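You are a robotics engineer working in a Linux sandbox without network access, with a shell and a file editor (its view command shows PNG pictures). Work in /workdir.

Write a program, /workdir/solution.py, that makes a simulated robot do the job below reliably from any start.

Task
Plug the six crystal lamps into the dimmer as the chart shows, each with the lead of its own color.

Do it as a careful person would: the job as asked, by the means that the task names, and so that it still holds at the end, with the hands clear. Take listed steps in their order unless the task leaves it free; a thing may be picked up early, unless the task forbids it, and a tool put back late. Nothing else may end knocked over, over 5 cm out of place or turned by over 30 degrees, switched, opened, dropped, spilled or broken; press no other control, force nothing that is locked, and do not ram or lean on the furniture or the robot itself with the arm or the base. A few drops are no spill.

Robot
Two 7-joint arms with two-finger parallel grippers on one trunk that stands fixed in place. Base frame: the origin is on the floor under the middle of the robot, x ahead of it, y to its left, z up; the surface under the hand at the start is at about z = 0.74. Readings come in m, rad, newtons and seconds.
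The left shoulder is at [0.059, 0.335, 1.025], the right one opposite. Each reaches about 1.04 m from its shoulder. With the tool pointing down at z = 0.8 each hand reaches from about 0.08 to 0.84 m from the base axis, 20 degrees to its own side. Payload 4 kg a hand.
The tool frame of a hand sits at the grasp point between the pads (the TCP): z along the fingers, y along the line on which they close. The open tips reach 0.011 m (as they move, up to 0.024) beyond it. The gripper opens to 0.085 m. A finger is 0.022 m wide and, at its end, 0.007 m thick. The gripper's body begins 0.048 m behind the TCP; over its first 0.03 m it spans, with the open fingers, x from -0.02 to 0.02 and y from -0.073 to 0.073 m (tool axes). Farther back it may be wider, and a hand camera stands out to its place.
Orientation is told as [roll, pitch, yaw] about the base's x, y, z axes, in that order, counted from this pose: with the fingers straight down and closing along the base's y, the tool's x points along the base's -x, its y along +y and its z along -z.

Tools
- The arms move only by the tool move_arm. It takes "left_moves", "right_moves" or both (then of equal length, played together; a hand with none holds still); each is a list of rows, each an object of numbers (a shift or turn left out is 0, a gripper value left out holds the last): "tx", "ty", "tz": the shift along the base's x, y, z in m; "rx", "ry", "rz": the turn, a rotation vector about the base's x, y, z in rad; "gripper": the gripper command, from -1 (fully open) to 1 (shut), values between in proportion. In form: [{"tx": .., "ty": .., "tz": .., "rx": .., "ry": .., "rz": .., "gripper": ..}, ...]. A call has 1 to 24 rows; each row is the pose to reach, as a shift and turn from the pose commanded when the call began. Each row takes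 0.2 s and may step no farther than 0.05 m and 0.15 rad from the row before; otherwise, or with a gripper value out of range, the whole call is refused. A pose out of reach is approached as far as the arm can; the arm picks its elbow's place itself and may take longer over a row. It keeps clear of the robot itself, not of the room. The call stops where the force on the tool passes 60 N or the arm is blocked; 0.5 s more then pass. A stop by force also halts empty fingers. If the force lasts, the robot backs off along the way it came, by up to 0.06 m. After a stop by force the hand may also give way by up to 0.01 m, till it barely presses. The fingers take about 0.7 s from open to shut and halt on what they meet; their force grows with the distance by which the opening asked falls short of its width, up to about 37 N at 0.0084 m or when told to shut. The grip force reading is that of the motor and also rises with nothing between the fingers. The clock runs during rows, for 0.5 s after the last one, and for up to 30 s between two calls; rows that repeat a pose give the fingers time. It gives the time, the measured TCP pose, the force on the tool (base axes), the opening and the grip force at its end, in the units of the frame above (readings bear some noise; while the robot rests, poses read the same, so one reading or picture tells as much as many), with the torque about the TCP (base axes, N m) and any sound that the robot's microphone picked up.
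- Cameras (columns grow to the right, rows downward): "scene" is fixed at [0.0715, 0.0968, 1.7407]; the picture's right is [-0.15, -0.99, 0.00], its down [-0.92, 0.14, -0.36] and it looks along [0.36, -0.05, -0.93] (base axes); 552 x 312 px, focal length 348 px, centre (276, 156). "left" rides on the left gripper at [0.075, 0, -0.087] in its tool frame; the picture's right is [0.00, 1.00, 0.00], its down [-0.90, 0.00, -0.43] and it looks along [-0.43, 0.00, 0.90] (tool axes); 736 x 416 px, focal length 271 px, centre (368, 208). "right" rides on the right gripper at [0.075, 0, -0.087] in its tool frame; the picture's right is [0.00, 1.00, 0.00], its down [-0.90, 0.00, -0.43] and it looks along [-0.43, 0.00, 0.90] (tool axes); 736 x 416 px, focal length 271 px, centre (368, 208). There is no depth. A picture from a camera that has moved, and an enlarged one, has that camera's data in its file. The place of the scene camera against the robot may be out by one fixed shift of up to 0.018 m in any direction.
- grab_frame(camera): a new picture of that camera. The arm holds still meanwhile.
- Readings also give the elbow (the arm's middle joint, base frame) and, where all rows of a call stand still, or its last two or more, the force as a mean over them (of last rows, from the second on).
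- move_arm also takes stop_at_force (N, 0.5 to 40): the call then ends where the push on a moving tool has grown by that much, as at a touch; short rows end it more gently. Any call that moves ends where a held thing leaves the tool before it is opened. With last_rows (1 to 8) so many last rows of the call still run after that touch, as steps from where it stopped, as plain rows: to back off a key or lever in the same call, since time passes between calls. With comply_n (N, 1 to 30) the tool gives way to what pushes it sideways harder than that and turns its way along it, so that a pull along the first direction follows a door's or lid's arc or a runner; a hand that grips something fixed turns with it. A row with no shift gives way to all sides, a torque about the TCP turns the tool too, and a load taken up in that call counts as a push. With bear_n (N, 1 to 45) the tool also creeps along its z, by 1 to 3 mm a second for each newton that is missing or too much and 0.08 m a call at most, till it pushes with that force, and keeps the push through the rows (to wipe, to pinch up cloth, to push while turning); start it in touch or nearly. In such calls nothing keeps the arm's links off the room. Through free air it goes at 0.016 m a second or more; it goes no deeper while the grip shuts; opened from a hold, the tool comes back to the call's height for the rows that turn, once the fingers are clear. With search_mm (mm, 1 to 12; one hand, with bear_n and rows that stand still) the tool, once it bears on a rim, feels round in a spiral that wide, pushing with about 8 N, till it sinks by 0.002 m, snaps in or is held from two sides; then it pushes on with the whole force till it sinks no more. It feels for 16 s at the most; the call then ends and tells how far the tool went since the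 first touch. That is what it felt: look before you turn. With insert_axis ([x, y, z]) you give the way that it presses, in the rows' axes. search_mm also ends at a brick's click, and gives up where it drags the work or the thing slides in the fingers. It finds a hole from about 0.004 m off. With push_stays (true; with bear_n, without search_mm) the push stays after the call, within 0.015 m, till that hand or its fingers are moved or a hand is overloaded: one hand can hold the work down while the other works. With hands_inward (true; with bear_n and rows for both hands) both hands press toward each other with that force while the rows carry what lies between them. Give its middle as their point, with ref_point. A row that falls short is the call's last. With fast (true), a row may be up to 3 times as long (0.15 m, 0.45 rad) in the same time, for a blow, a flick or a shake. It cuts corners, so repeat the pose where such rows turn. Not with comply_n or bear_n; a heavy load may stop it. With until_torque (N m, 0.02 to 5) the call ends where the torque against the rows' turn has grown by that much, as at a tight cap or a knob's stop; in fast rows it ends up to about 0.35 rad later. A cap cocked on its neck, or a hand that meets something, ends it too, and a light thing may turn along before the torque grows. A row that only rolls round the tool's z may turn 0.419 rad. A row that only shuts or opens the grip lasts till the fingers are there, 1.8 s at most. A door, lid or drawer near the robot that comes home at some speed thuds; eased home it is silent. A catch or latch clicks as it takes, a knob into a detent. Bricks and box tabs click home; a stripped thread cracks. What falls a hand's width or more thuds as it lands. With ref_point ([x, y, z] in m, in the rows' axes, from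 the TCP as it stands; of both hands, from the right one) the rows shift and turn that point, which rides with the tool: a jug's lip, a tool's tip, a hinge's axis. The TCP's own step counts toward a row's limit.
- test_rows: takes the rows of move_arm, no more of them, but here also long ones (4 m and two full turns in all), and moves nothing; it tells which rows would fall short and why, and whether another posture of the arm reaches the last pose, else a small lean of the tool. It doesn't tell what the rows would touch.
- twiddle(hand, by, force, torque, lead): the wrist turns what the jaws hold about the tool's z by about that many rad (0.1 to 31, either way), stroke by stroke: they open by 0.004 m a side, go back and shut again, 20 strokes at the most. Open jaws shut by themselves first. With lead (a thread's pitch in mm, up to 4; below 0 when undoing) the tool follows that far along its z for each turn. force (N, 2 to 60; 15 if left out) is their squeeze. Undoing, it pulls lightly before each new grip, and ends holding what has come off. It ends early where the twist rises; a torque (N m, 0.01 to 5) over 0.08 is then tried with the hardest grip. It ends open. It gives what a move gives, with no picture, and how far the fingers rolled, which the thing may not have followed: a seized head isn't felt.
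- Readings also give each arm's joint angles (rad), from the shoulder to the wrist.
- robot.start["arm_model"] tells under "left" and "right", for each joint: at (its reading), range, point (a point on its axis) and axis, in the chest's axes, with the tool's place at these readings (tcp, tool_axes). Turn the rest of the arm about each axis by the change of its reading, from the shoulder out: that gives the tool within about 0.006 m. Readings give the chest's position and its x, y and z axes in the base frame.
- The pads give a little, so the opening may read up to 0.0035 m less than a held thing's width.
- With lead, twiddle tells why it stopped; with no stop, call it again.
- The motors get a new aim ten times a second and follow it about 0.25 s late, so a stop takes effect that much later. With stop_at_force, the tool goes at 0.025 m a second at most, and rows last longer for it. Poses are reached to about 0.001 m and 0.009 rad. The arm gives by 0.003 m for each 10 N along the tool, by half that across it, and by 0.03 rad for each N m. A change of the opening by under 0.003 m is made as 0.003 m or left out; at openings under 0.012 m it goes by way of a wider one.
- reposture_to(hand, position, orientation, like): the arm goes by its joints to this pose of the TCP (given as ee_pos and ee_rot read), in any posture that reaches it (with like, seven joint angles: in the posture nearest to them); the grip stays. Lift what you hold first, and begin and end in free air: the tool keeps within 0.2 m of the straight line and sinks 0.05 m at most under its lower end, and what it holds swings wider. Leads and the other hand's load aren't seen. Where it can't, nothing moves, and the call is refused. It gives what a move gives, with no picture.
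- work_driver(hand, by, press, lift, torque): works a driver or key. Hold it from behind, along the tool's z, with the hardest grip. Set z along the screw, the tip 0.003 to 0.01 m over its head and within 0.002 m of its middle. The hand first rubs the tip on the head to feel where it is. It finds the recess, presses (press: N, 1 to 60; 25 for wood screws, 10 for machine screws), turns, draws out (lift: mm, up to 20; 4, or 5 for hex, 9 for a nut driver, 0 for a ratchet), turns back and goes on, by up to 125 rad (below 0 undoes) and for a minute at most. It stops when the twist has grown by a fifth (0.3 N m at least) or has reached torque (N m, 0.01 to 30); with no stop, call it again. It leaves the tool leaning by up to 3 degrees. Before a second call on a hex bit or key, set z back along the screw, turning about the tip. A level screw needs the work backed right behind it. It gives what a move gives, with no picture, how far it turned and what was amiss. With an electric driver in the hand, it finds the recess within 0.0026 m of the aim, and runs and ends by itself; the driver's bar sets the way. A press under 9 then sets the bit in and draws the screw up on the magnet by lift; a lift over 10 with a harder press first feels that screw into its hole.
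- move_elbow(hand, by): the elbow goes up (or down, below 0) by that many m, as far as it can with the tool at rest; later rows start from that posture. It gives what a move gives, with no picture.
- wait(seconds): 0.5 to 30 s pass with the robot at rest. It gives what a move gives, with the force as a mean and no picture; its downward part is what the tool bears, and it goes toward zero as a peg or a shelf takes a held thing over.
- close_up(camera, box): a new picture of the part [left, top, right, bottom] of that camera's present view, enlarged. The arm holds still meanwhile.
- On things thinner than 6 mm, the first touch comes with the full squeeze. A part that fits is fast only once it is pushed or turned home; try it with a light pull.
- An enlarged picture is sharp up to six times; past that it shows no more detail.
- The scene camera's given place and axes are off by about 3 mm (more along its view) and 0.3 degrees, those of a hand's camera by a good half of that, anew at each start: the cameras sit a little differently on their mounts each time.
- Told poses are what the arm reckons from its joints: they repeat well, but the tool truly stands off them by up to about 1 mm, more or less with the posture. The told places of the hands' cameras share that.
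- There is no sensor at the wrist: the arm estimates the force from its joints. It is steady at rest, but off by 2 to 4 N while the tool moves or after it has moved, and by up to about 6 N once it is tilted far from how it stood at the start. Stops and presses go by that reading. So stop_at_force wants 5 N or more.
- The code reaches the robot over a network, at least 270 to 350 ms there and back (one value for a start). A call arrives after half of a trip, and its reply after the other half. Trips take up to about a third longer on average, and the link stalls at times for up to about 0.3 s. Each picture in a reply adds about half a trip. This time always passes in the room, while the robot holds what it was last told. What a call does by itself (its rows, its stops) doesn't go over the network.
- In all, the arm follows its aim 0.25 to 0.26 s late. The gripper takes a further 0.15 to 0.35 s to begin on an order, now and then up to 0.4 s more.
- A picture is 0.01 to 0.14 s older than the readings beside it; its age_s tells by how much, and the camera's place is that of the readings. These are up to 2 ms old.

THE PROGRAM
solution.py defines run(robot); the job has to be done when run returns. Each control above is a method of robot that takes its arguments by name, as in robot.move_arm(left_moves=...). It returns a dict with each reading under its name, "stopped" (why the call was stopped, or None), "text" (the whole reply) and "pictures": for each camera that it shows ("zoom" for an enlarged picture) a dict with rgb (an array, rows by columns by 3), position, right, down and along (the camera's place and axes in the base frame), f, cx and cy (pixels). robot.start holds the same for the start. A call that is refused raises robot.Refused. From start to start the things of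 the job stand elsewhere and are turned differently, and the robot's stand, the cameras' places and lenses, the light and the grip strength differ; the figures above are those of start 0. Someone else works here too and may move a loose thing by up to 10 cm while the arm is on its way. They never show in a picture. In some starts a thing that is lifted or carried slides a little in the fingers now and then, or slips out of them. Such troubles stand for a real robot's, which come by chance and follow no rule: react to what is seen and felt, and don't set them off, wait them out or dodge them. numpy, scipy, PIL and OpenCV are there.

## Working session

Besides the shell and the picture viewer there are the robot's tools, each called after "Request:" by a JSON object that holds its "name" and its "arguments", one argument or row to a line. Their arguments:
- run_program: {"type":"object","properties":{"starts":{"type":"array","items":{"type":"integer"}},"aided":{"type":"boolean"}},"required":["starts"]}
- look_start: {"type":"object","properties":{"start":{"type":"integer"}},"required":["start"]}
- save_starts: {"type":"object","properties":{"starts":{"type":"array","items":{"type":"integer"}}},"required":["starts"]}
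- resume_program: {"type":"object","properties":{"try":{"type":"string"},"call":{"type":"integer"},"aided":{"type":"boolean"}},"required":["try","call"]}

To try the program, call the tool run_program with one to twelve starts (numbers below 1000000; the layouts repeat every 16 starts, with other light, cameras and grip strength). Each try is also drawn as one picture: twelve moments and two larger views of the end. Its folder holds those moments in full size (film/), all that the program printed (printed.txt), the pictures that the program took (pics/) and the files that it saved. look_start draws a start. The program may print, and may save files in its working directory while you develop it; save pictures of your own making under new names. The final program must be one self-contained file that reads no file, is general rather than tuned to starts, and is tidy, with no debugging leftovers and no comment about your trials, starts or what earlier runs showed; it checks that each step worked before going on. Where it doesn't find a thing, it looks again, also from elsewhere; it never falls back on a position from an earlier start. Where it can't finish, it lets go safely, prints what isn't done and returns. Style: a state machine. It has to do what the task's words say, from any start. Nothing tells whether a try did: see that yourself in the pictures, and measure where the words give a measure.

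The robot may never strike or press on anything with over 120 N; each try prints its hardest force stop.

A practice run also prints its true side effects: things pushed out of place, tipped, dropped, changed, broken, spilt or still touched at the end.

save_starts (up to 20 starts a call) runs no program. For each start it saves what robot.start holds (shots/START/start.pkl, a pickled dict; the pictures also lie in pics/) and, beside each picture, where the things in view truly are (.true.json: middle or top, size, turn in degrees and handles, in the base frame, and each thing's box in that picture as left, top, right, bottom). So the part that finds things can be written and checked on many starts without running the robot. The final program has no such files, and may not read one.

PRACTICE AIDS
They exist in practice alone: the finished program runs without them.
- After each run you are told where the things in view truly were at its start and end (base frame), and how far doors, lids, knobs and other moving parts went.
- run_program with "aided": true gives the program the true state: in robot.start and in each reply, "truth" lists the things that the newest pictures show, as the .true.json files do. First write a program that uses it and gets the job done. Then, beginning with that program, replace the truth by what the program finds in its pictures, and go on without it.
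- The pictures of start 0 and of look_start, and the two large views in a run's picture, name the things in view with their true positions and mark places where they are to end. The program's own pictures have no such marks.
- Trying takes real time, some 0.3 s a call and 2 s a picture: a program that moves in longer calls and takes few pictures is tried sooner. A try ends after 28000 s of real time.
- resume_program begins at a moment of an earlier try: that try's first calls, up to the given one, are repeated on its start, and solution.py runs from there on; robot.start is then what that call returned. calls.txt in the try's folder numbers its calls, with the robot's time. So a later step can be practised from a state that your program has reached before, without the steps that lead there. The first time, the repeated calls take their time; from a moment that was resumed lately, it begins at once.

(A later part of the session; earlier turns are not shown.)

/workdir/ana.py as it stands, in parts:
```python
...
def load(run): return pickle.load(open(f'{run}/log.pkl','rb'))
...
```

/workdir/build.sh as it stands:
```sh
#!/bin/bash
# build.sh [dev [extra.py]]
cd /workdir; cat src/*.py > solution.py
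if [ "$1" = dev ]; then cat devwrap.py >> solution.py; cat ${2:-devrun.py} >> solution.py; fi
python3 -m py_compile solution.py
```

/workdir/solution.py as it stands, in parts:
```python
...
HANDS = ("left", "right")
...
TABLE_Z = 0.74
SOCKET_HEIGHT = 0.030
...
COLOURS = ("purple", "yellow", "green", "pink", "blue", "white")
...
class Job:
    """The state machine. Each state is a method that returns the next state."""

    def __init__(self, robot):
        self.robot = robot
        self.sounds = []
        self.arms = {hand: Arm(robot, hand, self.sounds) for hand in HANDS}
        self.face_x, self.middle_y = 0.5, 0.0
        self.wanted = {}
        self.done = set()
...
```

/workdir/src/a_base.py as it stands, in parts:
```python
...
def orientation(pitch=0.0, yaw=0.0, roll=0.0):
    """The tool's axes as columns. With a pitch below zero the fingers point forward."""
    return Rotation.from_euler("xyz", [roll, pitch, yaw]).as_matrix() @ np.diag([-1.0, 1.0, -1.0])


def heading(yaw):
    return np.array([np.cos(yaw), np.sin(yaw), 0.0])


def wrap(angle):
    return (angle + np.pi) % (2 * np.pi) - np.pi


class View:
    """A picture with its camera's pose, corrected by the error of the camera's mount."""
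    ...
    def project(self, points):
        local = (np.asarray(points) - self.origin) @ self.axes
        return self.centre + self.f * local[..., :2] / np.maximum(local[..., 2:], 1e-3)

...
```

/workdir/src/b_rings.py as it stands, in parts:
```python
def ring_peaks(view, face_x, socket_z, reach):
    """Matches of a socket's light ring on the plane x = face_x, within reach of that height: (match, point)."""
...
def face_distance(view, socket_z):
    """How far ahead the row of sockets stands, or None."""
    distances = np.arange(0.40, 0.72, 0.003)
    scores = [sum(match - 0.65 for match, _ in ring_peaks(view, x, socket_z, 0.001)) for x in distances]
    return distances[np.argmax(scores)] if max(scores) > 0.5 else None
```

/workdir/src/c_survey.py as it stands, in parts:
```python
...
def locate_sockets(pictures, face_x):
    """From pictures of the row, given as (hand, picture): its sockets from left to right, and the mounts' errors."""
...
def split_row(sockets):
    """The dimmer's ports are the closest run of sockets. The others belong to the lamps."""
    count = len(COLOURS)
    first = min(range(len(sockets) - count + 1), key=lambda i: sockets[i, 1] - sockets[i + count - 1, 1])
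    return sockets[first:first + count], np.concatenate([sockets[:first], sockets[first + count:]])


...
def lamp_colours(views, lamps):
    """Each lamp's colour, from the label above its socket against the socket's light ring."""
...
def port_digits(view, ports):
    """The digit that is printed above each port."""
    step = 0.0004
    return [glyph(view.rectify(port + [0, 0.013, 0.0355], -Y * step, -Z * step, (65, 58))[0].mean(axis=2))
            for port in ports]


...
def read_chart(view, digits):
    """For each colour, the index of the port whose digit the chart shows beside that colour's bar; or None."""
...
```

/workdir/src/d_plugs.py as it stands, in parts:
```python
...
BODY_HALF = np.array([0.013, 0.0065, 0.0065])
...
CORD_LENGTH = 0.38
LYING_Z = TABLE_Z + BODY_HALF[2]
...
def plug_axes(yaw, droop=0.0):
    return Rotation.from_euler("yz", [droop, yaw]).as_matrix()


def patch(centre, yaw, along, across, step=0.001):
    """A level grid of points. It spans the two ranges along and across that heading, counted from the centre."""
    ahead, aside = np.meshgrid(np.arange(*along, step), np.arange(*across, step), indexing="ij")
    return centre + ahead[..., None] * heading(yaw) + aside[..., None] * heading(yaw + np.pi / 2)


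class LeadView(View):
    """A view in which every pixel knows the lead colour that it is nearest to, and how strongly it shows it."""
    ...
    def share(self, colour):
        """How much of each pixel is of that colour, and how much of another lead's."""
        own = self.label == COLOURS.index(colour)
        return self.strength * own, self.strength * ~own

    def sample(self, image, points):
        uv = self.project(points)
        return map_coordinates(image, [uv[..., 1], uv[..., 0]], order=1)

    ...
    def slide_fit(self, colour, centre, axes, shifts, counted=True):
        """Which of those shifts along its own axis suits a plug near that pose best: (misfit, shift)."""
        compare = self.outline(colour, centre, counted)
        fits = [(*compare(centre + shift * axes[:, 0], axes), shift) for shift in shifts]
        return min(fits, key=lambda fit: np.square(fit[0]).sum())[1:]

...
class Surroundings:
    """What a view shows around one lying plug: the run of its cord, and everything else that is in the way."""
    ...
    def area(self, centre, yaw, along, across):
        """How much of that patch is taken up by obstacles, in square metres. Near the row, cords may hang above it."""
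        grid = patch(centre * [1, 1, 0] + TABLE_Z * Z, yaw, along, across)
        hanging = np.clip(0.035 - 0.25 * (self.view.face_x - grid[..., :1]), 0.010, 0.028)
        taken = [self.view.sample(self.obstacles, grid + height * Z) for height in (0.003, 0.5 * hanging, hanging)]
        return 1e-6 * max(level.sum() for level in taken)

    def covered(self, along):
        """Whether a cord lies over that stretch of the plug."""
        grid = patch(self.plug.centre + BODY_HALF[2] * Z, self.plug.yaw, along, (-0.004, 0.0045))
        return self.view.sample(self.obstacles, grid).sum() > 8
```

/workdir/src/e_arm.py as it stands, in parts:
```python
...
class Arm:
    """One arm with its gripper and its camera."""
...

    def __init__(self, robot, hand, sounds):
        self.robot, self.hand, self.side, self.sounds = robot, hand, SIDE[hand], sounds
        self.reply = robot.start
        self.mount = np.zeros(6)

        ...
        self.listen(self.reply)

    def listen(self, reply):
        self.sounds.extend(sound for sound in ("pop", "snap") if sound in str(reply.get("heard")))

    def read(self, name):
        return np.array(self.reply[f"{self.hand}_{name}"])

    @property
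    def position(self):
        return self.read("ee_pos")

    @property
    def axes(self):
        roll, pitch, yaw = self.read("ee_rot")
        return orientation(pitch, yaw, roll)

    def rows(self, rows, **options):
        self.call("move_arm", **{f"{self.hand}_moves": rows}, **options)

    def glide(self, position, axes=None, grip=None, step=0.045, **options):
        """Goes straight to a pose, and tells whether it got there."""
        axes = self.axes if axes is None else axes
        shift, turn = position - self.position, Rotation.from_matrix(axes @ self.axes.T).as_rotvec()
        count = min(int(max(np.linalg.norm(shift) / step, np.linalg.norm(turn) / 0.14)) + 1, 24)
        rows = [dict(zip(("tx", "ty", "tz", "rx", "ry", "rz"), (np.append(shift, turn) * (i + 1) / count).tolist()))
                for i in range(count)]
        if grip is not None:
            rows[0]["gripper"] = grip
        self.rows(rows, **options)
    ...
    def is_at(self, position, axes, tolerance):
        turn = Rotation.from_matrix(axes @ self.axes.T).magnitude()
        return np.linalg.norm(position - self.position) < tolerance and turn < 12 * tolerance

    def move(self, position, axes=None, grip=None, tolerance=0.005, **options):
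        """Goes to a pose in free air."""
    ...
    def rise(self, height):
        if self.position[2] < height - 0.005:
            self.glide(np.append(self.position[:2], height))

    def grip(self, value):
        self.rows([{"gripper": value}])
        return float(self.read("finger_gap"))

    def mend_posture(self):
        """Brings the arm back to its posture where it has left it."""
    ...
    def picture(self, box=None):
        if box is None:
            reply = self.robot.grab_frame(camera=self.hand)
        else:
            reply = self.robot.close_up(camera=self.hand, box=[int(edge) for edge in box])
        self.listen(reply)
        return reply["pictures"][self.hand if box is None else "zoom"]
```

```bash
cd /workdir
python3 - <<'E'
import re
p='src/e_arm.py'; s=open(p).read()
s=s.replace('''    def __init__(self, robot, hand, sounds):''','''    YAW_RANGE = {"left": (-2.2, 2.2), "right": (-2.2, 1.3)}

    def __init__(self, robot, hand, sounds):''').replace('''2.6]}

    YAW''','''2.6]}
    YAW''')
s=s.replace('''    def rows(self, rows, **options):''','''    @property
    def gap(self):
        return float(self.read("finger_gap"))

    def reaches(self, position, axes):
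        """Whether the wrist keeps far enough from the shoulder at that pose."""
        return np.linalg.norm(position - 0.31 * axes[:, 2] - [0.059, 0.335 * self.side, 1.025]) > 0.255

    def yaw_for(self, yaw):
        """The hand's yaw for a thing with that heading. It is the reverse one where the wrist doesn't turn so far."""
        low, high = self.YAW_RANGE[self.hand]
        return yaw if low <= yaw <= high else wrap(yaw + np.pi)

    def rows(self, rows, **options):''')
s=s.replace('''        self.rows([{"gripper": value}])
        return float(self.read("finger_gap"))''','''        self.rows([{"gripper": value}])''')
open(p,'w').write(s)
E
cat > src/f_job.py <<'E'


OPEN, NARROW, SHUT = -1.0, 0.45, 1.0
PITCH = -0.1
FINGER_REACH, FINGER_HALF_WIDTH = 0.024, 0.011
HOME = -BODY_HALF[0] * X
# The corners of the fingertips, the knuckles, the gripper's body and its camera, in the tool's frame.
HAND_OUTLINE = np.array([[x * a, y * b, z] for a in (-1, 1) for b in (-1, 1) for x, y, z in (
    (0.011, 0.019, 0.024), (0.015, 0.04, -0.025), (0.02, 0.065, -0.06), (0.04, 0.05, -0.1))]
    + [[0.1, -0.025, -0.07], [0.1, 0.025, -0.07]])
# Views of the row for the left hand: how far in front of it, how far out from its middle, height, pitch and yaw.
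SURVEY_VIEWS = ((0.12, 0.15, 0.95, -0.6, 0.0), (0.08, 0.03, 0.83, -0.65, 0.0), (0.07, 0.12, 0.85, -0.5, 0.5),
                (0.07, 0.19, 0.86, -0.45, -0.5), (0.10, 0.30, 0.93, -0.45, 0.0), (0.04, 0.32, 0.87, -0.3, 0.0))
SEARCH_VIEWS = ((0.06, 0.36, 0.88, 0.0, 0.0), (0.06, 0.21, 0.88, 0.0, 0.0), (0.06, 0.06, 0.88, 0.0, 0.0),
                (0.13, 0.10, 0.92, 0.1, 0.0), (0.12, 0.30, 0.92, 0.2, 0.0))
CHECK_VIEWS = ((0.03, 0.32, 0.87, -0.3, 0.0), (0.03, 0.20, 0.87, -0.3, 0.0), (0.03, 0.05, 0.87, -0.3, 0.0))
# Shifts of the viewpoint for a second and a third look.
OTHER_LOOKS = np.array([[0.0, 0.0, 0.0], [-0.02, -0.04, -0.02], [-0.01, 0.03, 0.02]])
# Where the plug is aimed at, against the socket's middle. The hand dips under the push, so the aim is high.
AIMS = np.array([[0.0, 0.0, 0.0011], [0.0, 0.0, 0.003], [0.0, 0.0, -0.0008]])

Grip = namedtuple("Grip", "position axes point yaw")


def grip_at(point, yaw, pitch, clearance):
    """A grip with the fingertips on both sides of that point, that far above the table."""
    axes = orientation(pitch, yaw)
    tips = np.append(point[:2], TABLE_Z + clearance + FINGER_HALF_WIDTH * abs(np.sin(pitch)))
    return Grip(tips - FINGER_REACH * axes[:, 2], axes, point, yaw)


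def cord_bow(start, end):
    """The curve that a lead is likely to take between two sockets."""
    part = np.linspace(0, 1, 25)[:, None]
    chord = start + (end - start) * part ** 2 * (3 - 2 * part) - 0.036 * X
    curves = [chord - depth * 4 * part * (1 - part) * X for depth in np.arange(0.02, 0.2, 0.01)]
    return min(curves, key=lambda curve: abs(np.linalg.norm(np.diff(curve, axis=0), axis=1).sum() - CORD_LENGTH))


class Job:
    """The state machine. Each state is a method that returns the next state."""

    def __init__(self, robot):
        self.sounds = []
        self.arms = {hand: Arm(robot, hand, self.sounds) for hand in HANDS}
        self.face_x, self.middle_y = 0.5, 0.0
        self.ports = self.lamps = None
        self.sockets = {}
        self.done = set()
        self.attempts = Counter()
        self.troubles = self.checks = 0
        self.views = []
        self.arm = self.end = self.plug = self.grip = self.around = self.hold = None

    def run(self):
        state = self.find_row
        while state is not None:
            try:
                state = state()
            except Trouble:
                self.troubles += 1
                state = self.recover if self.troubles < 25 else self.report

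    # Helpers

    def rest(self, arm, out=0.30):
        position, axes = np.array([self.face_x - 0.08, out * arm.side, 1.04]), orientation(0.2)
        if not arm.is_at(position, axes, 0.005):
            arm.rise(0.88)
            arm.mend_posture()
            arm.move(position, axes, NARROW)

    def tour(self, arm, stops, shift=np.zeros(3)):
        """Pictures from those stops along the arm's half of the row."""
        pictures = []
        for back, out, height, pitch, yaw in stops:
            position = np.array([self.face_x - back, self.middle_y + out * arm.side, height]) + shift
            arm.move(position, orientation(pitch, yaw * arm.side), OPEN)
            pictures.append(arm.picture())
        self.rest(arm)
        return pictures

    def clears_row(self, position, axes):
        points = position + HAND_OUTLINE @ axes.T
        beyond, height = points[:, 0] - self.face_x, points[:, 2] - TABLE_Z
        return not ((beyond > -0.003) & (height < 0.073) | (beyond > 0.012) & (height < 0.135)).any()

    def loose_plugs(self, view, colour):
        homes = [view.project(self.sockets[end] + HOME) for end in self.done if end[0] == colour]
        return [plug for plug in view.plugs(colour) if all(
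            np.linalg.norm(view.project(plug.centre) - home) * np.linalg.norm(plug.centre - view.origin)
            > 0.016 * view.f for home in homes)]

    def other_end(self, end):
        return end[0], "lamp" if end[1] == "port" else "port"

    def clutter(self, centre, yaw):
        """How much of the place for a plug and the fingers is taken up by other leads."""
        grid = patch(centre * [1, 1, 0] + LYING_Z * Z, yaw, (-0.03, 0.03), (-0.022, 0.022), 0.002)
        view = min(self.views, key=lambda view: np.linalg.norm(view.origin - centre))
        return view.sample(view.share(self.plug.colour)[1], grid).mean()

    # States

    def find_row(self):
        """Finds out roughly where the row of sockets stands."""
        for arm in self.arms.values():
            self.rest(arm, 0.36)
        arm, socket_z = self.arms["right"], TABLE_Z + SOCKET_HEIGHT
        for shift in OTHER_LOOKS:
            arm.move(np.array([0.41, 0.0, 0.95]) + shift, orientation(-0.6), OPEN)
            view = View(arm.picture())
            face_x = face_distance(view, socket_z)
            rings = [] if face_x is None else [point for _, point in ring_peaks(view, face_x, socket_z, 0.012)]
            if len(rings) >= len(COLOURS):
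                ports, _ = split_row(np.array(sorted(rings, key=lambda point: -point[1])))
                self.face_x, self.middle_y = face_x, ports[:, 1].mean()
                return self.measure_row
        return self.finish

    def measure_row(self):
        """Measures the sockets with both hands' cameras and tells the lamps by their colours."""
        pictures = []
        for shift in OTHER_LOOKS:
            for hand in ("right", "left"):
                pictures += [(hand, picture) for picture in self.tour(self.arms[hand], SURVEY_VIEWS, shift)]
            measured = locate_sockets(pictures, self.face_x)
            if measured is None:
                continue
            sockets, mounts = measured
            self.ports, lamps = split_row(sockets)
            colours = lamp_colours([View(picture, mounts[hand]) for hand, picture in pictures], lamps)
            if colours is not None:
                self.face_x, self.lamps = sockets[:, 0].mean(), dict(zip(colours, lamps))
                for hand, arm in self.arms.items():
                    arm.mount = mounts[hand]
                return self.read_plan
        return self.finish

    def read_plan(self):
        """Reads from the chart which port belongs to which lamp."""
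        arm, middle = self.arms["right"], self.ports.mean(axis=0)
        self.rest(self.arms["left"], 0.36)
        for shift in np.concatenate([OTHER_LOOKS, 2 * OTHER_LOOKS[1:]]):
            arm.move(np.array([0.41, 0.0, 0.95]) + shift, orientation(-0.6), OPEN)
            column, row = View(arm.picture(), arm.mount).project(middle + 0.015 * Z)
            digits = port_digits(View(arm.picture((column - 130, row - 73, column + 130, row + 73)), arm.mount),
                                 self.ports)
            arm.move(np.array([0.44, 0.0, 1.22]) + shift)
            plan = read_chart(View(arm.picture((128, 0, 608, 271))), digits)
            if plan is not None:
                for colour, lamp in self.lamps.items():
                    self.sockets[colour, "lamp"], self.sockets[colour, "port"] = lamp, self.ports[plan[colour]]
                return self.look
        return self.finish

    def look(self):
        """Looks over the table from above."""
        if "pop" in self.sounds or self.done == set(self.sockets):
            return self.check
        self.views = []
        for arm in self.arms.values():
            self.rest(arm)
            self.views.append(LeadView(arm.picture(), arm.mount, self.face_x))
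        return self.choose() or self.search

    def search(self):
        """Looks from closer by for plugs that didn't show from above."""
        for arm in self.arms.values():
            self.views += [LeadView(picture, arm.mount, self.face_x) for picture in self.tour(arm, SEARCH_VIEWS)]
        return self.choose() or self.check

    def choose(self):
        """Picks the next plug and its socket. Short ways go first, and a cord shouldn't bury a loose plug."""
        pairs = []
        for colour in COLOURS:
            ends = [end for end in self.sockets if end[0] == colour and end not in self.done]
            seen = [plug for view in self.views for plug in self.loose_plugs(view, colour)] if ends else []
            plugs = []
            for plug in sorted(seen, key=lambda plug: plug.misfit):
                if len(plugs) < len(ends) and all(np.linalg.norm(plug.centre - p.centre) > 0.012 for p in plugs):
                    plugs.append(plug)
            if plugs:
                ways = np.square([[plug.centre[1] - self.sockets[end][1] for end in ends] for plug in plugs])
                pairs += [(plugs[i], ends[j]) for i, j in zip(*linear_sum_assignment(ways))]

        def cost(pair):
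            plug, end = pair
            total = abs(plug.centre[1] - self.sockets[end][1]) + 2 * plug.misfit + 0.3 * self.attempts[end]
            if self.other_end(end) in self.done:
                bow = cord_bow(self.sockets[end], self.sockets[self.other_end(end)])
                gaps = [np.linalg.norm((bow - other.centre)[:, :2], axis=1).min() for other, _ in pairs
                        if other is not plug]
                total += 0.5 + np.exp(-np.square(np.array(gaps) / 0.04)).sum()
            return total

        pairs = [(plug, end) for plug, end in pairs if self.attempts[end] < 10]
        if not pairs:
            return None
        self.plug, self.end = min(pairs, key=cost)
        self.attempts[self.end] += 1
        places = np.array([self.plug.centre[1], self.sockets[self.end][1]])
        self.arm = self.arms["left" if places.sum() > 0 else "right"]
        if (places * self.arm.side).min() < -0.05:
            self.rest(next(arm for arm in self.arms.values() if arm is not self.arm), 0.40)
        return self.approach

    def approach(self):
        """Hovers over the plug till a close look shows it where it was expected."""
        arm = self.arm
        yaw = arm.yaw_for(wrap(2 * self.plug.yaw) / 2)
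        for _ in range(4):
            pitch = next((pitch for pitch in (PITCH, 0.1) if arm.reaches(
                *grip_at(self.plug.centre, yaw, pitch, 0.07)[:2])), 0.3)
            position, axes, _, _ = grip_at(self.plug.centre + 0.008 * heading(yaw), yaw, pitch, 0.075)
            while not self.clears_row(position, axes):
                position = position - 0.005 * X
            if np.linalg.norm((position - arm.position)[:2]) > 0.05:
                arm.move(np.append(position[:2], 0.9), axes)
            arm.move(position, axes, NARROW)
            view = LeadView(arm.picture(), arm.mount, self.face_x)
            plugs = self.loose_plugs(view, self.plug.colour)
            if not plugs:
                break
            expected = self.plug.centre
            self.plug = min(plugs, key=lambda plug: np.linalg.norm(plug.centre - expected) + 0.1 * plug.misfit)
            hovered, yaw = yaw, arm.yaw_for(self.plug.yaw)
            if np.linalg.norm(self.plug.centre - expected) < 0.012 and abs(yaw - hovered) < 0.3:
                self.around = Surroundings(view, self.plug)
                return self.plan_grip
        return self.look

    def possible_grip(self, point, yaw, clearance):
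        for pitch in (PITCH, 0.0, 0.15, 0.3):
            grip = grip_at(point, self.arm.yaw_for(yaw), pitch, clearance)
            if self.arm.reaches(grip.position, grip.axes) and self.clears_row(grip.position, grip.axes):
                return grip
        return None

    def plan_grip(self):
        """Takes the plug by its body where that lies free. Otherwise it has to be towed clear first."""
        plug = self.plug
        for behind in (0.004, 0.0, 0.008):
            self.grip = self.possible_grip(plug.centre - behind * heading(plug.yaw), plug.yaw, 0.004)
            if self.grip is not None and not self.around.covered((-behind - 0.011, -behind + 0.011)):
                return self.grasp
        return self.tow

    def close_on(self, grip, force):
        """Lowers the fingers to that grip and shuts them. Tells whether they got down."""
        self.arm.move(grip.position + 0.02 * Z, grip.axes)
        self.arm.glide(grip.position, grip.axes, stop_at_force=force)
        if self.arm.position[2] > grip.position[2] + 0.003:
            return False
        self.arm.grip(SHUT)
        return True

    def let_go(self):
        self.arm.grip(NARROW)
        self.hold = None
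        self.arm.glide(self.arm.position + 0.035 * Z, step=0.012)

    def grasp(self):
        arm, plug = self.arm, self.plug
        if not (self.close_on(self.grip, 12) and 0.011 < arm.gap < 0.0145):
            self.let_go()
            return self.tow if self.attempts[self.end] > 1 else self.look
        self.hold = plug_axes(plug.yaw).T @ np.column_stack([(arm.position - plug.centre), self.grip.axes])
        self.hold[1, 0] = 0.0
        if plug.centre[0] > self.face_x - 0.06 or self.around.area(plug.centre, plug.yaw, (0.008, 0.028), (-0.006, 0.006)) > 1e-5:
            arm.glide(arm.position - 0.03 * heading(plug.yaw) + 0.002 * Z, step=0.01)
        arm.glide(arm.position + 0.03 * Z, step=0.015)
        upright = self.hold[0, 3] > -0.01 and self.hold[0, 1] < 0
        return self.carry if upright else self.lay_down

    def hand_pose(self, centre, yaw=0.0):
        """The tool's pose that puts the held plug there."""
        pose = plug_axes(yaw) @ self.hold
        return centre + pose[:, 0], pose[:, 1:]

    def tow(self):
        """Pulls the plug out from under what lies on it, by its boot or its cord."""
        arm, plug = self.arm, self.plug
        spots = [(plug.centre - 0.026 * heading(plug.yaw), plug.yaw, 0.003)]
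        spots += [(point, yaw, 0.0005) for point, yaw in self.around.cord[2:24]]
        options = []
        for index, (point, yaw, clearance) in enumerate(spots):
            grip = self.possible_grip(point, wrap(yaw), clearance)
            if grip is not None:
                taken = self.around.area(point, yaw, (-0.012, 0.012), (-0.016, 0.016))
                options.append((taken + 2e-6 * index, grip, yaw))
        if not options:
            return self.look
        _, self.grip, yaw = min(options, key=lambda option: option[0])
        if self.close_on(self.grip, 8) and arm.gap > 0.0008:
            way = -0.06 * heading(yaw)
            way[0] = np.clip(arm.position[0] + way[0], 0.33, self.face_x - 0.07) - arm.position[0]
            arm.glide(arm.position + way + 0.002 * Z, step=0.01, stop_at_force=10)
        self.let_go()
        return self.look

    def carry(self):
        arm = self.arm
        position, axes = self.hand_pose(self.sockets[self.end] + [-0.08, 0.0, 0.04])
        arm.move(np.array([min(arm.position[0], position[0]), arm.position[1], position[2]]), step=0.02)
        arm.move(position, axes, step=0.025)
        if arm.gap < 0.011:
            return self.recover
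        arm.move(position + [0.049, 0.0, -0.02], axes, step=0.02)
        return self.insert

    def push(self, distance, slope, force):
        """Pushes toward the row, and tells whether a plug snapped home."""
        count = int(distance / 0.002) + 1
        heard = len(self.sounds)
        self.arm.rows([{"tx": 0.002 * i, "tz": 0.002 * i * slope} for i in range(1, count + 1)], stop_at_force=force)
        return "snap" in self.sounds[heard:]

    def insert(self):
        arm = self.arm
        home, axes = self.hand_pose(self.sockets[self.end] + HOME)
        for aim in AIMS:
            for gap in (0.008, 0.005, 0.003):
                arm.glide(home + aim - (0.01 + gap) * X, axes, step=0.01, stop_at_force=12)
            for slope, force in ((0.06, 15), (0.12, 28)):
                if self.push(home[0] - arm.position[0] + 0.0006 * force, slope, force):
                    self.done.add(self.end)
                    self.let_go()
                    return self.look
            if arm.position[0] > home[0] - 0.006:
                self.let_go()
                return self.seat
        arm.glide(home - 0.03 * X, axes, step=0.01)
        arm.glide(home + [-0.06, 0.0, 0.03], axes, step=0.02)
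        return self.lay_down

    def seat(self):
        """Pushes a plug that sits in its socket home from behind, with the fingers around its boot."""
        arm = self.arm
        axes = orientation(PITCH)
        home = self.sockets[self.end] + HOME - (BODY_HALF[0] + FINGER_HALF_WIDTH) * X - 0.003 * Z - FINGER_REACH * axes[:, 2]
        arm.move(home + [-0.012, 0.0, 0.035], axes, NARROW)
        arm.glide(home - 0.012 * X, axes, step=0.01, stop_at_force=10)
        arm.grip(0.82)
        if self.push(0.035, 0.06, 38):
            self.done.add(self.end)
        self.let_go()
        return self.look if self.end in self.done else self.check

    def lay_down(self):
        """Lays the held plug on a free place, pointing at the row as far as the wrist allows."""
        arm = self.arm
        backward = self.hold[0, 1] > 0
        low, high = arm.YAW_RANGE[arm.hand]
        yaw = wrap((low if self.grip.yaw < 0.5 * (low + high) else high) + np.pi) if backward else 0.0
        anchor = self.sockets[self.other_end(self.end)]
        spots = patch(np.array([self.face_x, arm.position[1], LYING_Z]), 0.0, (-0.13, -0.075), (-0.08, 0.081), 0.01)
        centre = min(spots.reshape(-1, 3), key=lambda spot: self.clutter(spot, yaw) + 0.3 * abs(spot[1] - arm.position[1])
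                     + max(np.linalg.norm(spot - anchor) - 0.3, 0) + (not arm.reaches(*self.hand_pose(spot, yaw))))
        position, axes = self.hand_pose(centre, yaw)
        arm.move(position + 0.04 * Z, axes, step=0.02)
        arm.glide(position, axes, step=0.01, stop_at_force=8)
        self.let_go()
        return self.look

    def check(self):
        """Looks at every socket. A plug that stands out is seated, and one that is missing is looked for."""
        self.sounds.clear()
        self.checks += 1
        views = [LeadView(picture, arm.mount, self.face_x)
                 for arm in self.arms.values() for picture in self.tour(arm, CHECK_VIEWS)]
        proud, before = [], set(self.done)
        self.fits = {}
        for end, socket in self.sockets.items():
            view = min(views, key=lambda view: abs(view.origin[1] - socket[1]))
            misfit, shift = view.slide_fit(end[0], socket + HOME, np.eye(3), np.arange(-0.01, 0.003, 0.0005))
            self.fits[end] = (round(float(misfit), 2), round(shift * 1000, 1))
            self.done.discard(end)
            if misfit < 0.6 and shift > -0.003:
                self.done.add(end)
            elif misfit < 0.3:
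                proud.append(end)
        if self.done == set(self.sockets) or self.checks > 4:
            return self.finish
        if proud:
            self.end = proud[0]
            self.arm = self.arms["left" if self.sockets[self.end][1] > 0 else "right"]
            return self.seat
        return self.look

    def recover(self):
        """Puts down what is held, gets the hand clear and starts over from a look."""
        if self.hold is not None and self.arm.gap > 0.011 and self.arm.position[2] > TABLE_Z + 0.04:
            self.arm.glide(self.arm.position - 0.02 * X, step=0.01)
            height = TABLE_Z + 0.03 - self.arm.position[2]
            self.arm.glide(self.arm.position + height * Z, step=0.01, stop_at_force=8)
        if self.arm is not None:
            self.let_go()
        return self.look if self.sockets else self.find_row

    def finish(self):
        for arm in self.arms.values():
            self.rest(arm)
        return self.report

    def report(self):
        if not self.sockets:
            print("Nothing is plugged in: the sockets or the chart could not be made out.")
        for colour, place in sorted(set(self.sockets) - self.done):
            print(f"Not done: the {colour} lead isn't in its {place}.")


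def run(robot):
    Job(robot).run()
E
cat > devwrap.py <<'E'

# ---------------- development only ----------------
import pickle as _pk, time as _tm, traceback as _tb
class _Log:
    def __init__(s,robot):
        s._r=robot; s.start=robot.start; s.Refused=robot.Refused; s.log=[]; s.truth=robot.start.get('truth'); s.tag=None; s.n=0
    def __getattr__(s,name):
        def call(**kw):
            r=getattr(s._r,name)(**kw); s.n+=1
            q={k:v for k,v in r.items() if k!='pictures'}
            q['pictures']={c:{k:(v if k!='rgb' else cv2.imencode('.png',v)[1].tobytes()) for k,v in p.items()} for c,p in r.get('pictures',{}).items()}
            s.truth=r.get('truth',s.truth); s.log.append((name,kw,q,s.tag)); return r
        return call
    def save(s): _pk.dump(s.log,open('log.pkl','wb'))
_STATES='find_row measure_row read_plan look search approach plan_grip grasp tow carry insert seat lay_down check recover finish'.split()
def _traced(robot,job,trace):
    def wrap_state(name,f):
        def g():
            robot.tag=name; n0=robot.n; err=None; nxt=None
            try:
                nxt=f(); return nxt
            except Trouble as e:
                err=str(e); raise
            finally:
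                trace.append(dict(state=name,n0=n0,n1=robot.n,err=err,end=job.end,plug=job.plug and tuple(job.plug),hand=job.arm and job.arm.hand,grip=job.grip and tuple(job.grip),
                  hold=job.hold,done=set(job.done),fits=getattr(job,'fits',None),attempts=Counter(job.attempts),F=job.face_x,mid=job.middle_y,sockets=job.sockets,mounts={h:a.mount for h,a in job.arms.items()}))
        return g
    for name in _STATES:
        if hasattr(job,name): setattr(job,name,wrap_state(name,getattr(job,name)))
E
cat > devrun.py <<'E'
def run(robot):
    robot=_Log(robot); job=Job(robot); trace=[]; _traced(robot,job,trace)
    try: job.run()
    except Exception: open('crash.txt','w').write(_tb.format_exc()); print('CRASH')
    finally:
        robot.save(); _pk.dump(trace,open('trace.pkl','wb'))
E
cat > tr.py <<'E'
import sys,pickle,glob,os,numpy as np
from ana import extra
np.set_printoptions(precision=1,suppress=True,linewidth=200)
def show(run,verbose):
    T=pickle.load(open(f'{run}/trace.pkl','rb')); L=pickle.load(open(f'{run}/log.pkl','rb'))
    if os.path.exists(f'{run}/crash.txt'): print(open(f'{run}/crash.txt').read()[-500:])
    tt=[r['time'] for _,_,r,_ in L if 'time' in r][-1]
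    print('==',run,'calls',len(L),'t %.0f'%tt,'done',len(T[-1]['done']),'F %.4f mid %.3f'%(T[-1]['F'],T[-1]['mid']))
    line='';odd=False
    def flush():
        nonlocal line,odd
        if line and (verbose or odd): print(line)
        line='';odd=False
    for k,t in enumerate(T):
        s=t['state']; calls=L[t['n0']:t['n1']]; h=t['hand']
        heard=''.join(f"<{r['heard']}@{t['n0']+i+1}>" for i,(_,_,r,_) in enumerate(calls) if r.get('heard') and r['heard']!='snap')
        if s in('look','search','check','find_row'): flush()
        if s=='look':
            if k+1<len(T) and T[k+1]['state']=='approach': line=f"{t['n0']} {t['end'][0]}-{t['end'][1][0]} {h[0].upper()} ({t['plug'][2][0]-t['F']:.3f},{t['plug'][2][1]:.3f}) y{t['plug'][3]:.1f} m{t['plug'][0]:.2f}"
        elif s=='approach':
            n=sum(c[0]=='grab_frame' for c in calls); line+=f" ap{n} y{t['plug'][3]:.1f} m{t['plug'][0]:.2f}"
            if T[k+1]['state']!='plan_grip': line+=' LOST'; odd=True
        elif s=='grasp':
            g=[r[h+'_finger_gap'] for _,kw,r,_ in calls if kw.get(h+'_moves')==[{'gripper':1.0}]]; line+=f" g@{t['n0']} "+('%.1f'%(g[0]*1000) if g else 'STOP'); odd|=t['hold'] is None
        elif s in('insert','seat'):
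            hold=[u['hold'] for u in T[:k] if u['hold'] is not None][-1][:,0]; home=t['sockets'][t['end']]-[0.013,0,0]+(hold if s=='insert' else [-0.0264,0,0.021]); line+=f" {s}@{t['n0']}"
            P=[(r,kw) for _,kw,r,_ in calls if kw.get('stop_at_force',0)>=13]
            for r,kw in P: line+=' %s%s'%(str((np.array(r[h+'_ee_pos'])-home)*1000).replace('  ',' '),'S' if 'snap' in str(r.get('heard')) else '' if r['stopped'] else '~')
            odd|=len(P)>2 or t['end'] not in t['done'] or s=='seat'
        elif s=='check':
            line+=f"check@{t['n0']} "+' '.join(f"{e[0][:2]}{e[1][0]}:{m},{d}" for e,(m,d) in (t['fits'] or {}).items() if verbose or m>0.35 or abs(d)>2); odd=True
        elif s in('plan_grip','carry','finish'): pass
        elif s in('find_row','measure_row','read_plan'): line+=f" {s}:{t['n1']-t['n0']}"
        else: line+=f" {s.upper()}@{t['n0']}"; odd=True
        if heard: line+=heard; odd=True
        if t['err']: line+=f" ERR[{s}@{t['n1']}: {t['err']}]"; odd=True
    flush()
if __name__=='__main__':
    v='-v' in sys.argv
    for a in sys.argv[1:]:
        if a!='-v':
            for run in sorted(glob.glob(f'runs/{a}*')):
                if os.path.exists(run+'/trace.pkl'): show(run,v)
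E
./build.sh dev; nproc
```

```text
2
```

Request:
{"name": "run_program", "arguments": {
  "starts": [0,1,2,3],
  "aided": true
}}

```text
start 0: the program ran to its end; ended at 680 s after 409 calls; force stops 1, the hardest at 65 N; side effects: none; picture: runs/017_start0/film.png
truly, at the start (base frame, m): yellow lead middle [0.375, 0.312, 0.743]; yellow plug middle [0.468, 0.383, 0.746], turned -69.0 degrees; yellow plug middle [0.492, 0.32, 0.746], turned -69.0 degrees; purple lead middle [0.259, 0.116, 0.741]; purple plug middle [0.377, 0.117, 0.747], turned -106.0 degrees; purple plug middle [0.358, 0.052, 0.746], turned -106.0 degrees; pink lead middle [0.365, 0.099, 0.743]; pink plug middle [0.483, 0.097, 0.746], turned -107.0 degrees; pink plug middle [0.462, 0.032, 0.746], turned -108.0 degrees; green lead middle [0.37, -0.08, 0.743]; green plug middle [0.474, -0.135, 0.746], turned -101.0 degrees; green plug middle [0.488, -0.068, 0.746], turned -101.0 degrees; white lead middle [0.273, -0.199, 0.742]; white plug middle [0.39, -0.203, 0.746], turned -75.0 degrees; white plug middle [0.373, -0.138, 0.746], turned -75.0 degrees; blue lead middle [0.377, -0.352, 0.743]
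truly, at the end (base frame, m): yellow lead middle [0.479, 0.114, 0.762]; yellow plug middle [0.534, 0.255, 0.77], turned -89.0 degrees; yellow plug middle [0.533, -0.026, 0.769], turned -90.0 degrees; purple lead middle [0.451, 0.207, 0.752]; purple plug middle [0.534, 0.073, 0.77], turned -90.0 degrees; pink lead middle [0.434, -0.067, 0.75]; pink plug middle [0.534, 0.039, 0.77], turned -89.0 degrees; pink plug middle [0.533, -0.175, 0.77], turned -91.0 degrees; green lead middle [0.462, 0.015, 0.759]; green plug middle [0.531, -0.06, 0.77], turned -90.0 degrees; green plug middle [0.533, 0.156, 0.77], turned -93.0 degrees; white lead middle [0.453, -0.22, 0.758]; white plug middle [0.534, -0.374, 0.77], turned -92.0 degrees; white plug middle [0.533, -0.092, 0.77], turned -90.0 degrees; blue lead middle [0.459, -0.145, 0.764]; blue plug middle [0.532, -0.274, 0.77], turned -92.0 degrees

start 1: the program ran to its end; ended at 1177 s after 625 calls; force stops 0; side effects: none; picture: runs/017_start1/film.png
truly, at the start (base frame, m): yellow lead middle [0.332, 0.317, 0.743]; yellow plug middle [0.45, 0.308, 0.746], turned -111.0 degrees; yellow plug middle [0.425, 0.244, 0.746], turned -111.0 degrees; purple lead middle [0.286, 0.19, 0.743]; purple plug middle [0.403, 0.178, 0.746], turned -112.0 degrees; purple plug middle [0.377, 0.115, 0.746], turned -112.0 degrees; pink lead middle [0.265, -0.059, 0.744]; pink plug middle [0.383, -0.057, 0.746], turned -105.0 degrees; pink plug middle [0.363, -0.127, 0.747], turned -107.0 degrees; green lead middle [0.333, -0.134, 0.743]; green plug middle [0.446, -0.18, 0.746], turned -96.0 degrees; green plug middle [0.443, -0.111, 0.746], turned -104.0 degrees; white lead middle [0.295, -0.285, 0.743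]; white plug middle [0.409, -0.315, 0.746], turned -88.0 degrees; white plug middle [0.407, -0.247, 0.746], turned -88.0 degrees; blue lead middle [0.302, -0.442, 0.743]
truly, at the end (base frame, m): yellow lead middle [0.332, 0.317, 0.743]; yellow plug middle [0.45, 0.308, 0.746], turned -111.0 degrees; yellow plug middle [0.425, 0.244, 0.746], turned -111.0 degrees; purple lead middle [0.286, 0.19, 0.743]; purple plug middle [0.403, 0.178, 0.746], turned -112.0 degrees; purple plug middle [0.377, 0.115, 0.746], turned -112.0 degrees; pink lead middle [0.265, -0.059, 0.744]; pink plug middle [0.383, -0.057, 0.746], turned -105.0 degrees; pink plug middle [0.363, -0.127, 0.747], turned -107.0 degrees; green lead middle [0.333, -0.134, 0.743]; green plug middle [0.446, -0.18, 0.746], turned -96.0 degrees; green plug middle [0.443, -0.111, 0.746], turned -104.0 degrees; white lead middle [0.295, -0.285, 0.743]; white plug middle [0.409, -0.315, 0.746], turned -88.0 degrees; white plug middle [0.407, -0.247, 0.746], turned -88.0 degrees; blue lead middle [0.302, -0.442, 0.743]
Nothing is plugged in: the sockets or the chart could not be made out.

start 2: the program ran to its end; ended at 591 s after 362 calls; force stops 0; side effects: none; picture: runs/017_start2/film.png
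truly, at the start (base frame, m): yellow lead middle [0.358, 0.316, 0.743]; yellow plug middle [0.469, 0.276, 0.746], turned -127.0 degrees; yellow plug middle [0.428, 0.221, 0.746], turned -127.0 degrees; purple lead middle [0.363, 0.054, 0.744]; purple plug middle [0.445, 0.139, 0.746], turned -61.0 degrees; purple plug middle [0.478, 0.079, 0.746], turned -61.0 degrees; pink lead middle [0.331, -0.016, 0.743]; pink plug middle [0.437, 0.035, 0.746], turned -82.0 degrees; pink plug middle [0.448, -0.032, 0.746], turned -81.0 degrees; green lead middle [0.327, -0.151, 0.743]; green plug middle [0.445, -0.148, 0.746], turned -72.0 degrees; green plug middle [0.424, -0.084, 0.746], turned -72.0 degrees; white lead middle [0.315, -0.218, 0.744]; white plug middle [0.428, -0.253, 0.746], turned -92.0 degrees; white plug middle [0.429, -0.185, 0.746], turned -89.0 degrees; blue lead middle [0.293, -0.377, 0.743]
truly, at the end (base frame, m): yellow lead middle [0.45, 0.061, 0.754]; yellow plug middle [0.533, 0.205, 0.769], turned -90.0 degrees; yellow plug middle [0.534, -0.077, 0.77], turned -90.0 degrees; purple lead middle [0.455, 0.152, 0.755]; purple plug middle [0.534, 0.022, 0.77], turned -90.0 degrees; pink lead middle [0.457, -0.081, 0.756]; pink plug middle [0.534, -0.01, 0.77], turned -91.0 degrees; pink plug middle [0.534, -0.225, 0.77], turned -91.0 degrees; green lead middle [0.448, -0.03, 0.754]; green plug middle [0.534, -0.11, 0.77], turned -89.0 degrees; green plug middle [0.533, 0.105, 0.77], turned -89.0 degrees; white lead middle [0.468, -0.263, 0.763]; white plug middle [0.534, -0.425, 0.77], turned -91.0 degrees; white plug middle [0.534, -0.142, 0.77], turned -90.0 degrees; blue lead middle [0.472, -0.181, 0.766]; blue plug middle [0.534, -0.325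, 0.77], turned -91.0 degrees

start 3: the program ran to its end; ended at 984 s after 548 calls; force stops 0; side effects: none; picture: runs/017_start3/film.png
truly, at the start (base frame, m): yellow lead middle [0.292, 0.396, 0.743]; yellow plug middle [0.41, 0.4, 0.746], turned -105.0 degrees; yellow plug middle [0.393, 0.334, 0.746], turned -105.0 degrees; purple lead middle [0.262, 0.261, 0.743]; purple plug middle [0.378, 0.284, 0.746], turned -96.0 degrees; purple plug middle [0.371, 0.216, 0.746], turned -96.0 degrees; pink lead middle [0.333, 0.175, 0.743]; pink plug middle [0.451, 0.179, 0.746], turned -105.0 degrees; pink plug middle [0.433, 0.113, 0.746], turned -105.0 degrees; green lead middle [0.287, -0.042, 0.743]; green plug middle [0.4, -0.079, 0.746], turned -91.0 degrees; green plug middle [0.401, -0.011, 0.746], turned -91.0 degrees; white lead middle [0.301, -0.119, 0.743]; white plug middle [0.401, -0.168, 0.746], turned -103.0 degrees; white plug middle [0.422, -0.112, 0.746], turned -91.0 degrees; blue lead middle [0.313, -0.225, 0.743]
truly, at the end (base frame, m): yellow lead middle [0.429, 0.164, 0.766]; yellow plug middle [0.483, 0.304, 0.77], turned -88.0 degrees; yellow plug middle [0.484, 0.024, 0.77], turned -91.0 degrees; purple lead middle [0.401, 0.26, 0.753]; purple plug middle [0.483, 0.123, 0.77], turned -91.0 degrees; pink lead middle [0.39, -0.006, 0.752]; pink plug middle [0.483, 0.09, 0.771], turned -92.0 degrees; pink plug middle [0.484, -0.125, 0.77], turned -91.0 degrees; green lead middle [0.391, 0.072, 0.755]; green plug middle [0.483, -0.011, 0.77], turned -87.0 degrees; green plug middle [0.483, 0.204, 0.77], turned -88.0 degrees; white lead middle [0.404, -0.171, 0.752]; white plug middle [0.484, -0.325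, 0.77], turned -91.0 degrees; white plug middle [0.484, -0.043, 0.77], turned -89.0 degrees; blue lead middle [0.42, -0.083, 0.757]; blue plug middle [0.483, -0.224, 0.77], turned -92.0 degrees
```

```bash
cd /workdir && python3 tr.py -v 017_start0 017_start3; python3 tr.py 017_start2; python3 tr.py 017_start1 | head -5
```

```text
== runs/017_start0 calls 409 t 680 done 12 F 0.5473 mid -0.008
 find_row:6 measure_row:28 read_plan:6
40 blue-l R (-0.053,-0.336) y0.4 m0.05 ap1 y0.4 m0.06 g@46 12.9 insert@54 [-0.5 0.3 0. ]S
60 purple-p L (-0.190,0.053) y-0.2 m0.06 ap1 y-0.3 m0.08 g@67 12.9 insert@74 [-5.7 -0.2 0. ] [ 0.3 -0.3 0.5]S
81 pink-p L (-0.065,0.097) y-0.3 m0.06 ap1 y-0.3 m0.07 g@88 13.3 insert@95 [-5.3 -0.1 0. ] [ 0.1 -0.2 0.6]S
102 white-p R (-0.173,-0.137) y0.3 m0.08 ap1 y0.3 m0.09 g@109 12.9 insert@116 [-0.1 0.6 0. ]S
122 green-p R (-0.072,-0.135) y-0.2 m0.09 ap1 y-0.2 m0.05 g@129 12.9 insert@136 [-0.8 0.6 0.7]S
142 yellow-l L (-0.081,0.384) y0.4 m0.10 ap1 y0.4 m0.06 g@149 12.9 insert@156 [-5.9 -0.3 0.3] [-0.4 -0.2 0.5]S
163 pink-l R (-0.083,0.029) y-0.0 m0.08 ap1 y-0.1 m0.06 g@170 12.9 insert@177 [-0.2 0.6 -0.3]S
183 purple-l L (-0.152,0.148) y0.9 m0.07 ap1 y0.9 m0.05 g@190 13.3 insert@197 [-1.4 -0.5 -0.1]S
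203 green-l L (-0.058,-0.069) y-0.5 m0.15 ap2 y0.0 m0.32 g@213 13.3 ERR[carry@220: the left arm was stopped] RECOVER@220
224 green-l L (-0.091,0.109) y0.9 m0.07 ap1 y0.8 m0.09 g@232 13.3 insert@239 [-7.2 -0.2 0.9] [-6.4 -0.3 1.2] [-6.6 -0.4 3.9] [-5.8 -0.3 3.4] seat@251 [24.1 -0.1 1.2]~
check@257 pul:0.09,-0.5 pup:0.1,0.0 yel:0.12,-1.5 yep:0.87,2.5 grl:0.95,2.5 grp:0.16,-0.5 pil:0.15,0.5 pip:0.16,0.5 bll:0.06,1.0 blp:0.88,2.5 whl:0.73,2.5 whp:0.12,1.0
273 yellow-p L (-0.054,0.319) y0.8 m0.07 ap1 y0.8 m0.06 g@277 13.3 insert@285 [-1.1 -0.2 -0.5]S
291 white-l R (-0.140,-0.103) y-1.3 m0.10 ap1 y-1.3 m0.08 g@298 13.3 insert@306 [-0.1 0.1 0.9]S
312 blue-p R (-0.078,-0.271) y-0.4 m0.14 ap1 y-0.4 m0.12 g@318 13.3 ERR[carry@326: the right arm was stopped] RECOVER@326
330 blue-p R (-0.041,-0.219) y-0.4 m0.04 ap1 y-0.4 m0.04 g@337 13.3 insert@345 [-4.7 0.4 0.5] [0.2 0.8 0.9]S
352 green-l L (-0.076,0.121) y0.9 m0.09 ap1 y0.9 m0.04 TOW@359
365 green-l L (-0.102,0.064) y1.0 m0.11 ap1 y1.0 m0.06 g@372 12.9 insert@380 [-3.9 -0.4 1. ] [-2.8 -0.7 1.7] seat@387 [ 1.3 -0.5 -3. ]S
check@393 pul:0.2,0.5 pup:0.08,-0.5 yel:0.17,-1.0 yep:0.09,-2.0 grl:0.13,0.5 grp:0.16,-0.5 pil:0.17,0.5 pip:0.17,-0.5 bll:0.1,0.5 blp:0.1,0.0 whl:0.15,2.5 whp:0.09,1.0
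== runs/017_start3 calls 548 t 984 done 12 F 0.4978 mid 0.041
 find_row:6 measure_row:28 read_plan:6
40 blue-l R (-0.089,-0.304) y-0.4 m0.05 ap1 y-0.4 m0.04 g@48 12.7 insert@55 [-4.  0.8 0.2] [1.3 0.7 0.7]S
62 pink-p L (-0.046,0.178) y-0.3 m0.06 ap1 y-0.3 m0.06 g@69 12.7 insert@77 [-0.7 -0.2 0.8]S
83 purple-p L (-0.126,0.216) y-0.1 m0.06 ap1 y-0.1 m0.05 g@90 12.7 insert@97 [-1. -0.6 0.4]S
103 white-p R (-0.074,-0.113) y-0.0 m0.08 ap1 y-0.0 m0.08 g@110 12.7 insert@117 [-4.7 1.  0.3] [0.3 0.9 0.9]S
124 yellow-l L (-0.088,0.400) y-0.2 m0.08 ap1 y-0.3 m0.08 g@131 12.7 insert@138 [-4.6 -0.5 0.6] [-0.7 -0.3 0.9]S
145 green-p R (-0.097,-0.079) y-0.0 m0.10 ap1 y-0.0 m0.05 g@152 12.7 insert@159 [-1.7 0.6 0.3]S
165 green-l L (-0.084,-0.004) y-0.6 m0.12 ap1 y-0.6 m0.12 g@172 13.2<pop@176> insert@180 [-8.4 -0.3 0.8] [-6.5 -0.5 1.7] [-7.6 -0.1 1.7] [-6.2 -0.  2.5] [-11.7 -0.  -0.4] [-10.6 -0.  0.7] LAY_DOWN@197
check@201 pul:0.96,2.5 pup:0.08,-0.5 yel:0.16,-1.5 yep:0.88,2.5 grl:1.03,2.5 grp:0.86,2.5 pil:0.96,2.5 pip:0.16,0.0 bll:0.08,1.0 blp:0.88,2.5 whl:0.78,2.5 whp:0.09,1.0
217 green-l L (-0.116,0.217) y0.5 m0.08 ap1 y0.5 m0.05 g@222 13.2 insert@229 [-5.8 -0.3 0.7] [-0.1 -0.3 0.9]S
236 white-l R (-0.114,-0.096) y-1.0 m0.11 ap1 y-1.0 m0.11 g@243 13.2 insert@250 [-4.4 0.8 0.1] [0.9 0.6 0.5]S
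257 green-p L (-0.074,0.128) y1.8 m0.22 ap3 y1.9 m0.28 g@268 STOP TOW@272
278 green-p L (-0.030,0.049) y1.4 m0.09 ap1 y1.1 m0.10 TOW@285
291 pink-l R (-0.054,0.099) y-2.7 m0.17 ap1 y0.6 m0.23 g@299 STOP
303 pink-l R (-0.053,0.099) y0.6 m0.18 ap1 y0.6 m0.22 g@312 STOP TOW@316
322 purple-l L (-0.115,0.282) y0.6 m0.07 ap1 y0.6 m0.06 g@329 13.2 insert@336 [-6.9 0.1 0.4] [-1.4 -0.2 0.9]S
343 pink-l R (-0.088,0.068) y0.7 m0.10 ap1 y0.7 m0.06 g@351 12.7 insert@359 [-5.  0.9 0.4] [0. 1.1 0.8]S
366 yellow-p L (-0.075,0.317) y0.7 m0.20 ap1 y0.7 m0.14 g@373 13.2 insert@380 [-4.4 -0.3 -1.4]S
386 blue-p R (-0.061,-0.236) y-0.7 m0.16 ap1 y-0.7 m0.13 g@394 13.2 insert@401 [-13.  0.7  0.7] [-11.5  0.6 -0.2] [-12.  0.5  3.5] [-11.5  0.5  3.6] [-11.6  0.2 -1.1] [-11.1  0.1 -1.1] LAY_DOWN@418
422 blue-p L (-0.103,0.048) y0.8 m0.07 ap1 y0.9 m0.04 g@430 13.2 insert@438 [-9. -0.5 2.3] [-8.5 -0.1 2.2] [-8.4 0.3 3.6] [-8.  0.1 4. ] [-8.8 -0.5 -0.3] [-8.3 -0.3 -0.1] LAY_DOWN@455
459 blue-p L (-0.098,0.051) y2.0 m0.08 ap2 y2.0 m0.13 g@468 12.7 insert@475 [-0.2 -0.5 -0. ]S
481 green-p R (-0.177,-0.047) y-0.5 m0.11 ap1 y-0.4 m0.06 g@488 12.7 insert@495 [-4.7 0.7 0.7] [-3.8 0.8 1.3] seat@502 [ 1.1 0.7 -3.6]S
check@508 pul:0.11,0.5 pup:0.08,-1.0 yel:0.22,-1.5 yep:0.09,-2.0 grl:0.16,1.5 grp:0.33,0.0 pil:0.2,1.0 pip:0.14,-3.5 bll:0.08,-0.5 blp:0.08,0.0 whl:0.15,2.0 whp:0.14,0.0 seat@526 [-1.2 -0.8 -0.1]~
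check@532 pul:0.09,0.5 pup:0.08,-1.0 yel:0.22,-1.5 yep:0.09,-1.5 grl:0.19,1.5 grp:0.29,0.0 pil:0.2,1.5 pip:0.25,0.0 bll:0.1,-0.5 blp:0.08,0.0 whl:0.16,2.0 whp:0.13,0.5
== runs/017_start2 calls 362 t 590 done 12 F 0.5475 mid -0.061
182 green-l L (-0.120,-0.081) y-0.1 m0.09 ap1 y-0.1 m0.04 g@190 13.2 insert@197 [-8.9 -0.5 1.6] [-8.4 -1.  2.1] [-9.3 -0.6 3.8] [-8.7 0.2 4.3] [-3.5 0.1 -2.5] [ 1.3 -0. -1.2]S
235 yellow-p L (-0.075,0.209) y0.8 m0.13 ap1 y0.8 m0.15 g@243 STOP
247 yellow-p L (-0.073,0.210) y0.8 m0.14 ap1 y0.8 m0.14 g@256 STOP TOW@260
266 yellow-p L (-0.109,0.171) y0.5 m0.13 ap1 y0.5 m0.11 TOW@275
check@346 
== runs/017_start1 calls 625 t 1177 done 0 F 0.4960 mid -0.059
 find_row:6 measure_row:19 ERR[measure_row@25: the left arm can't reach [ 0.42 -0.03  0.83]] RECOVER@25
 find_row:6 measure_row:19 ERR[measure_row@50: the left arm can't reach [ 0.42 -0.03  0.83]] RECOVER@50
 find_row:6 measure_row:19 ERR[measure_row@75: the left arm can't reach [ 0.42 -0.03  0.83]] RECOVER@75
 find_row:6 measure_row:19 ERR[measure_row@100: the left arm can't reach [ 0.42 -0.03  0.83]] RECOVER@100
```

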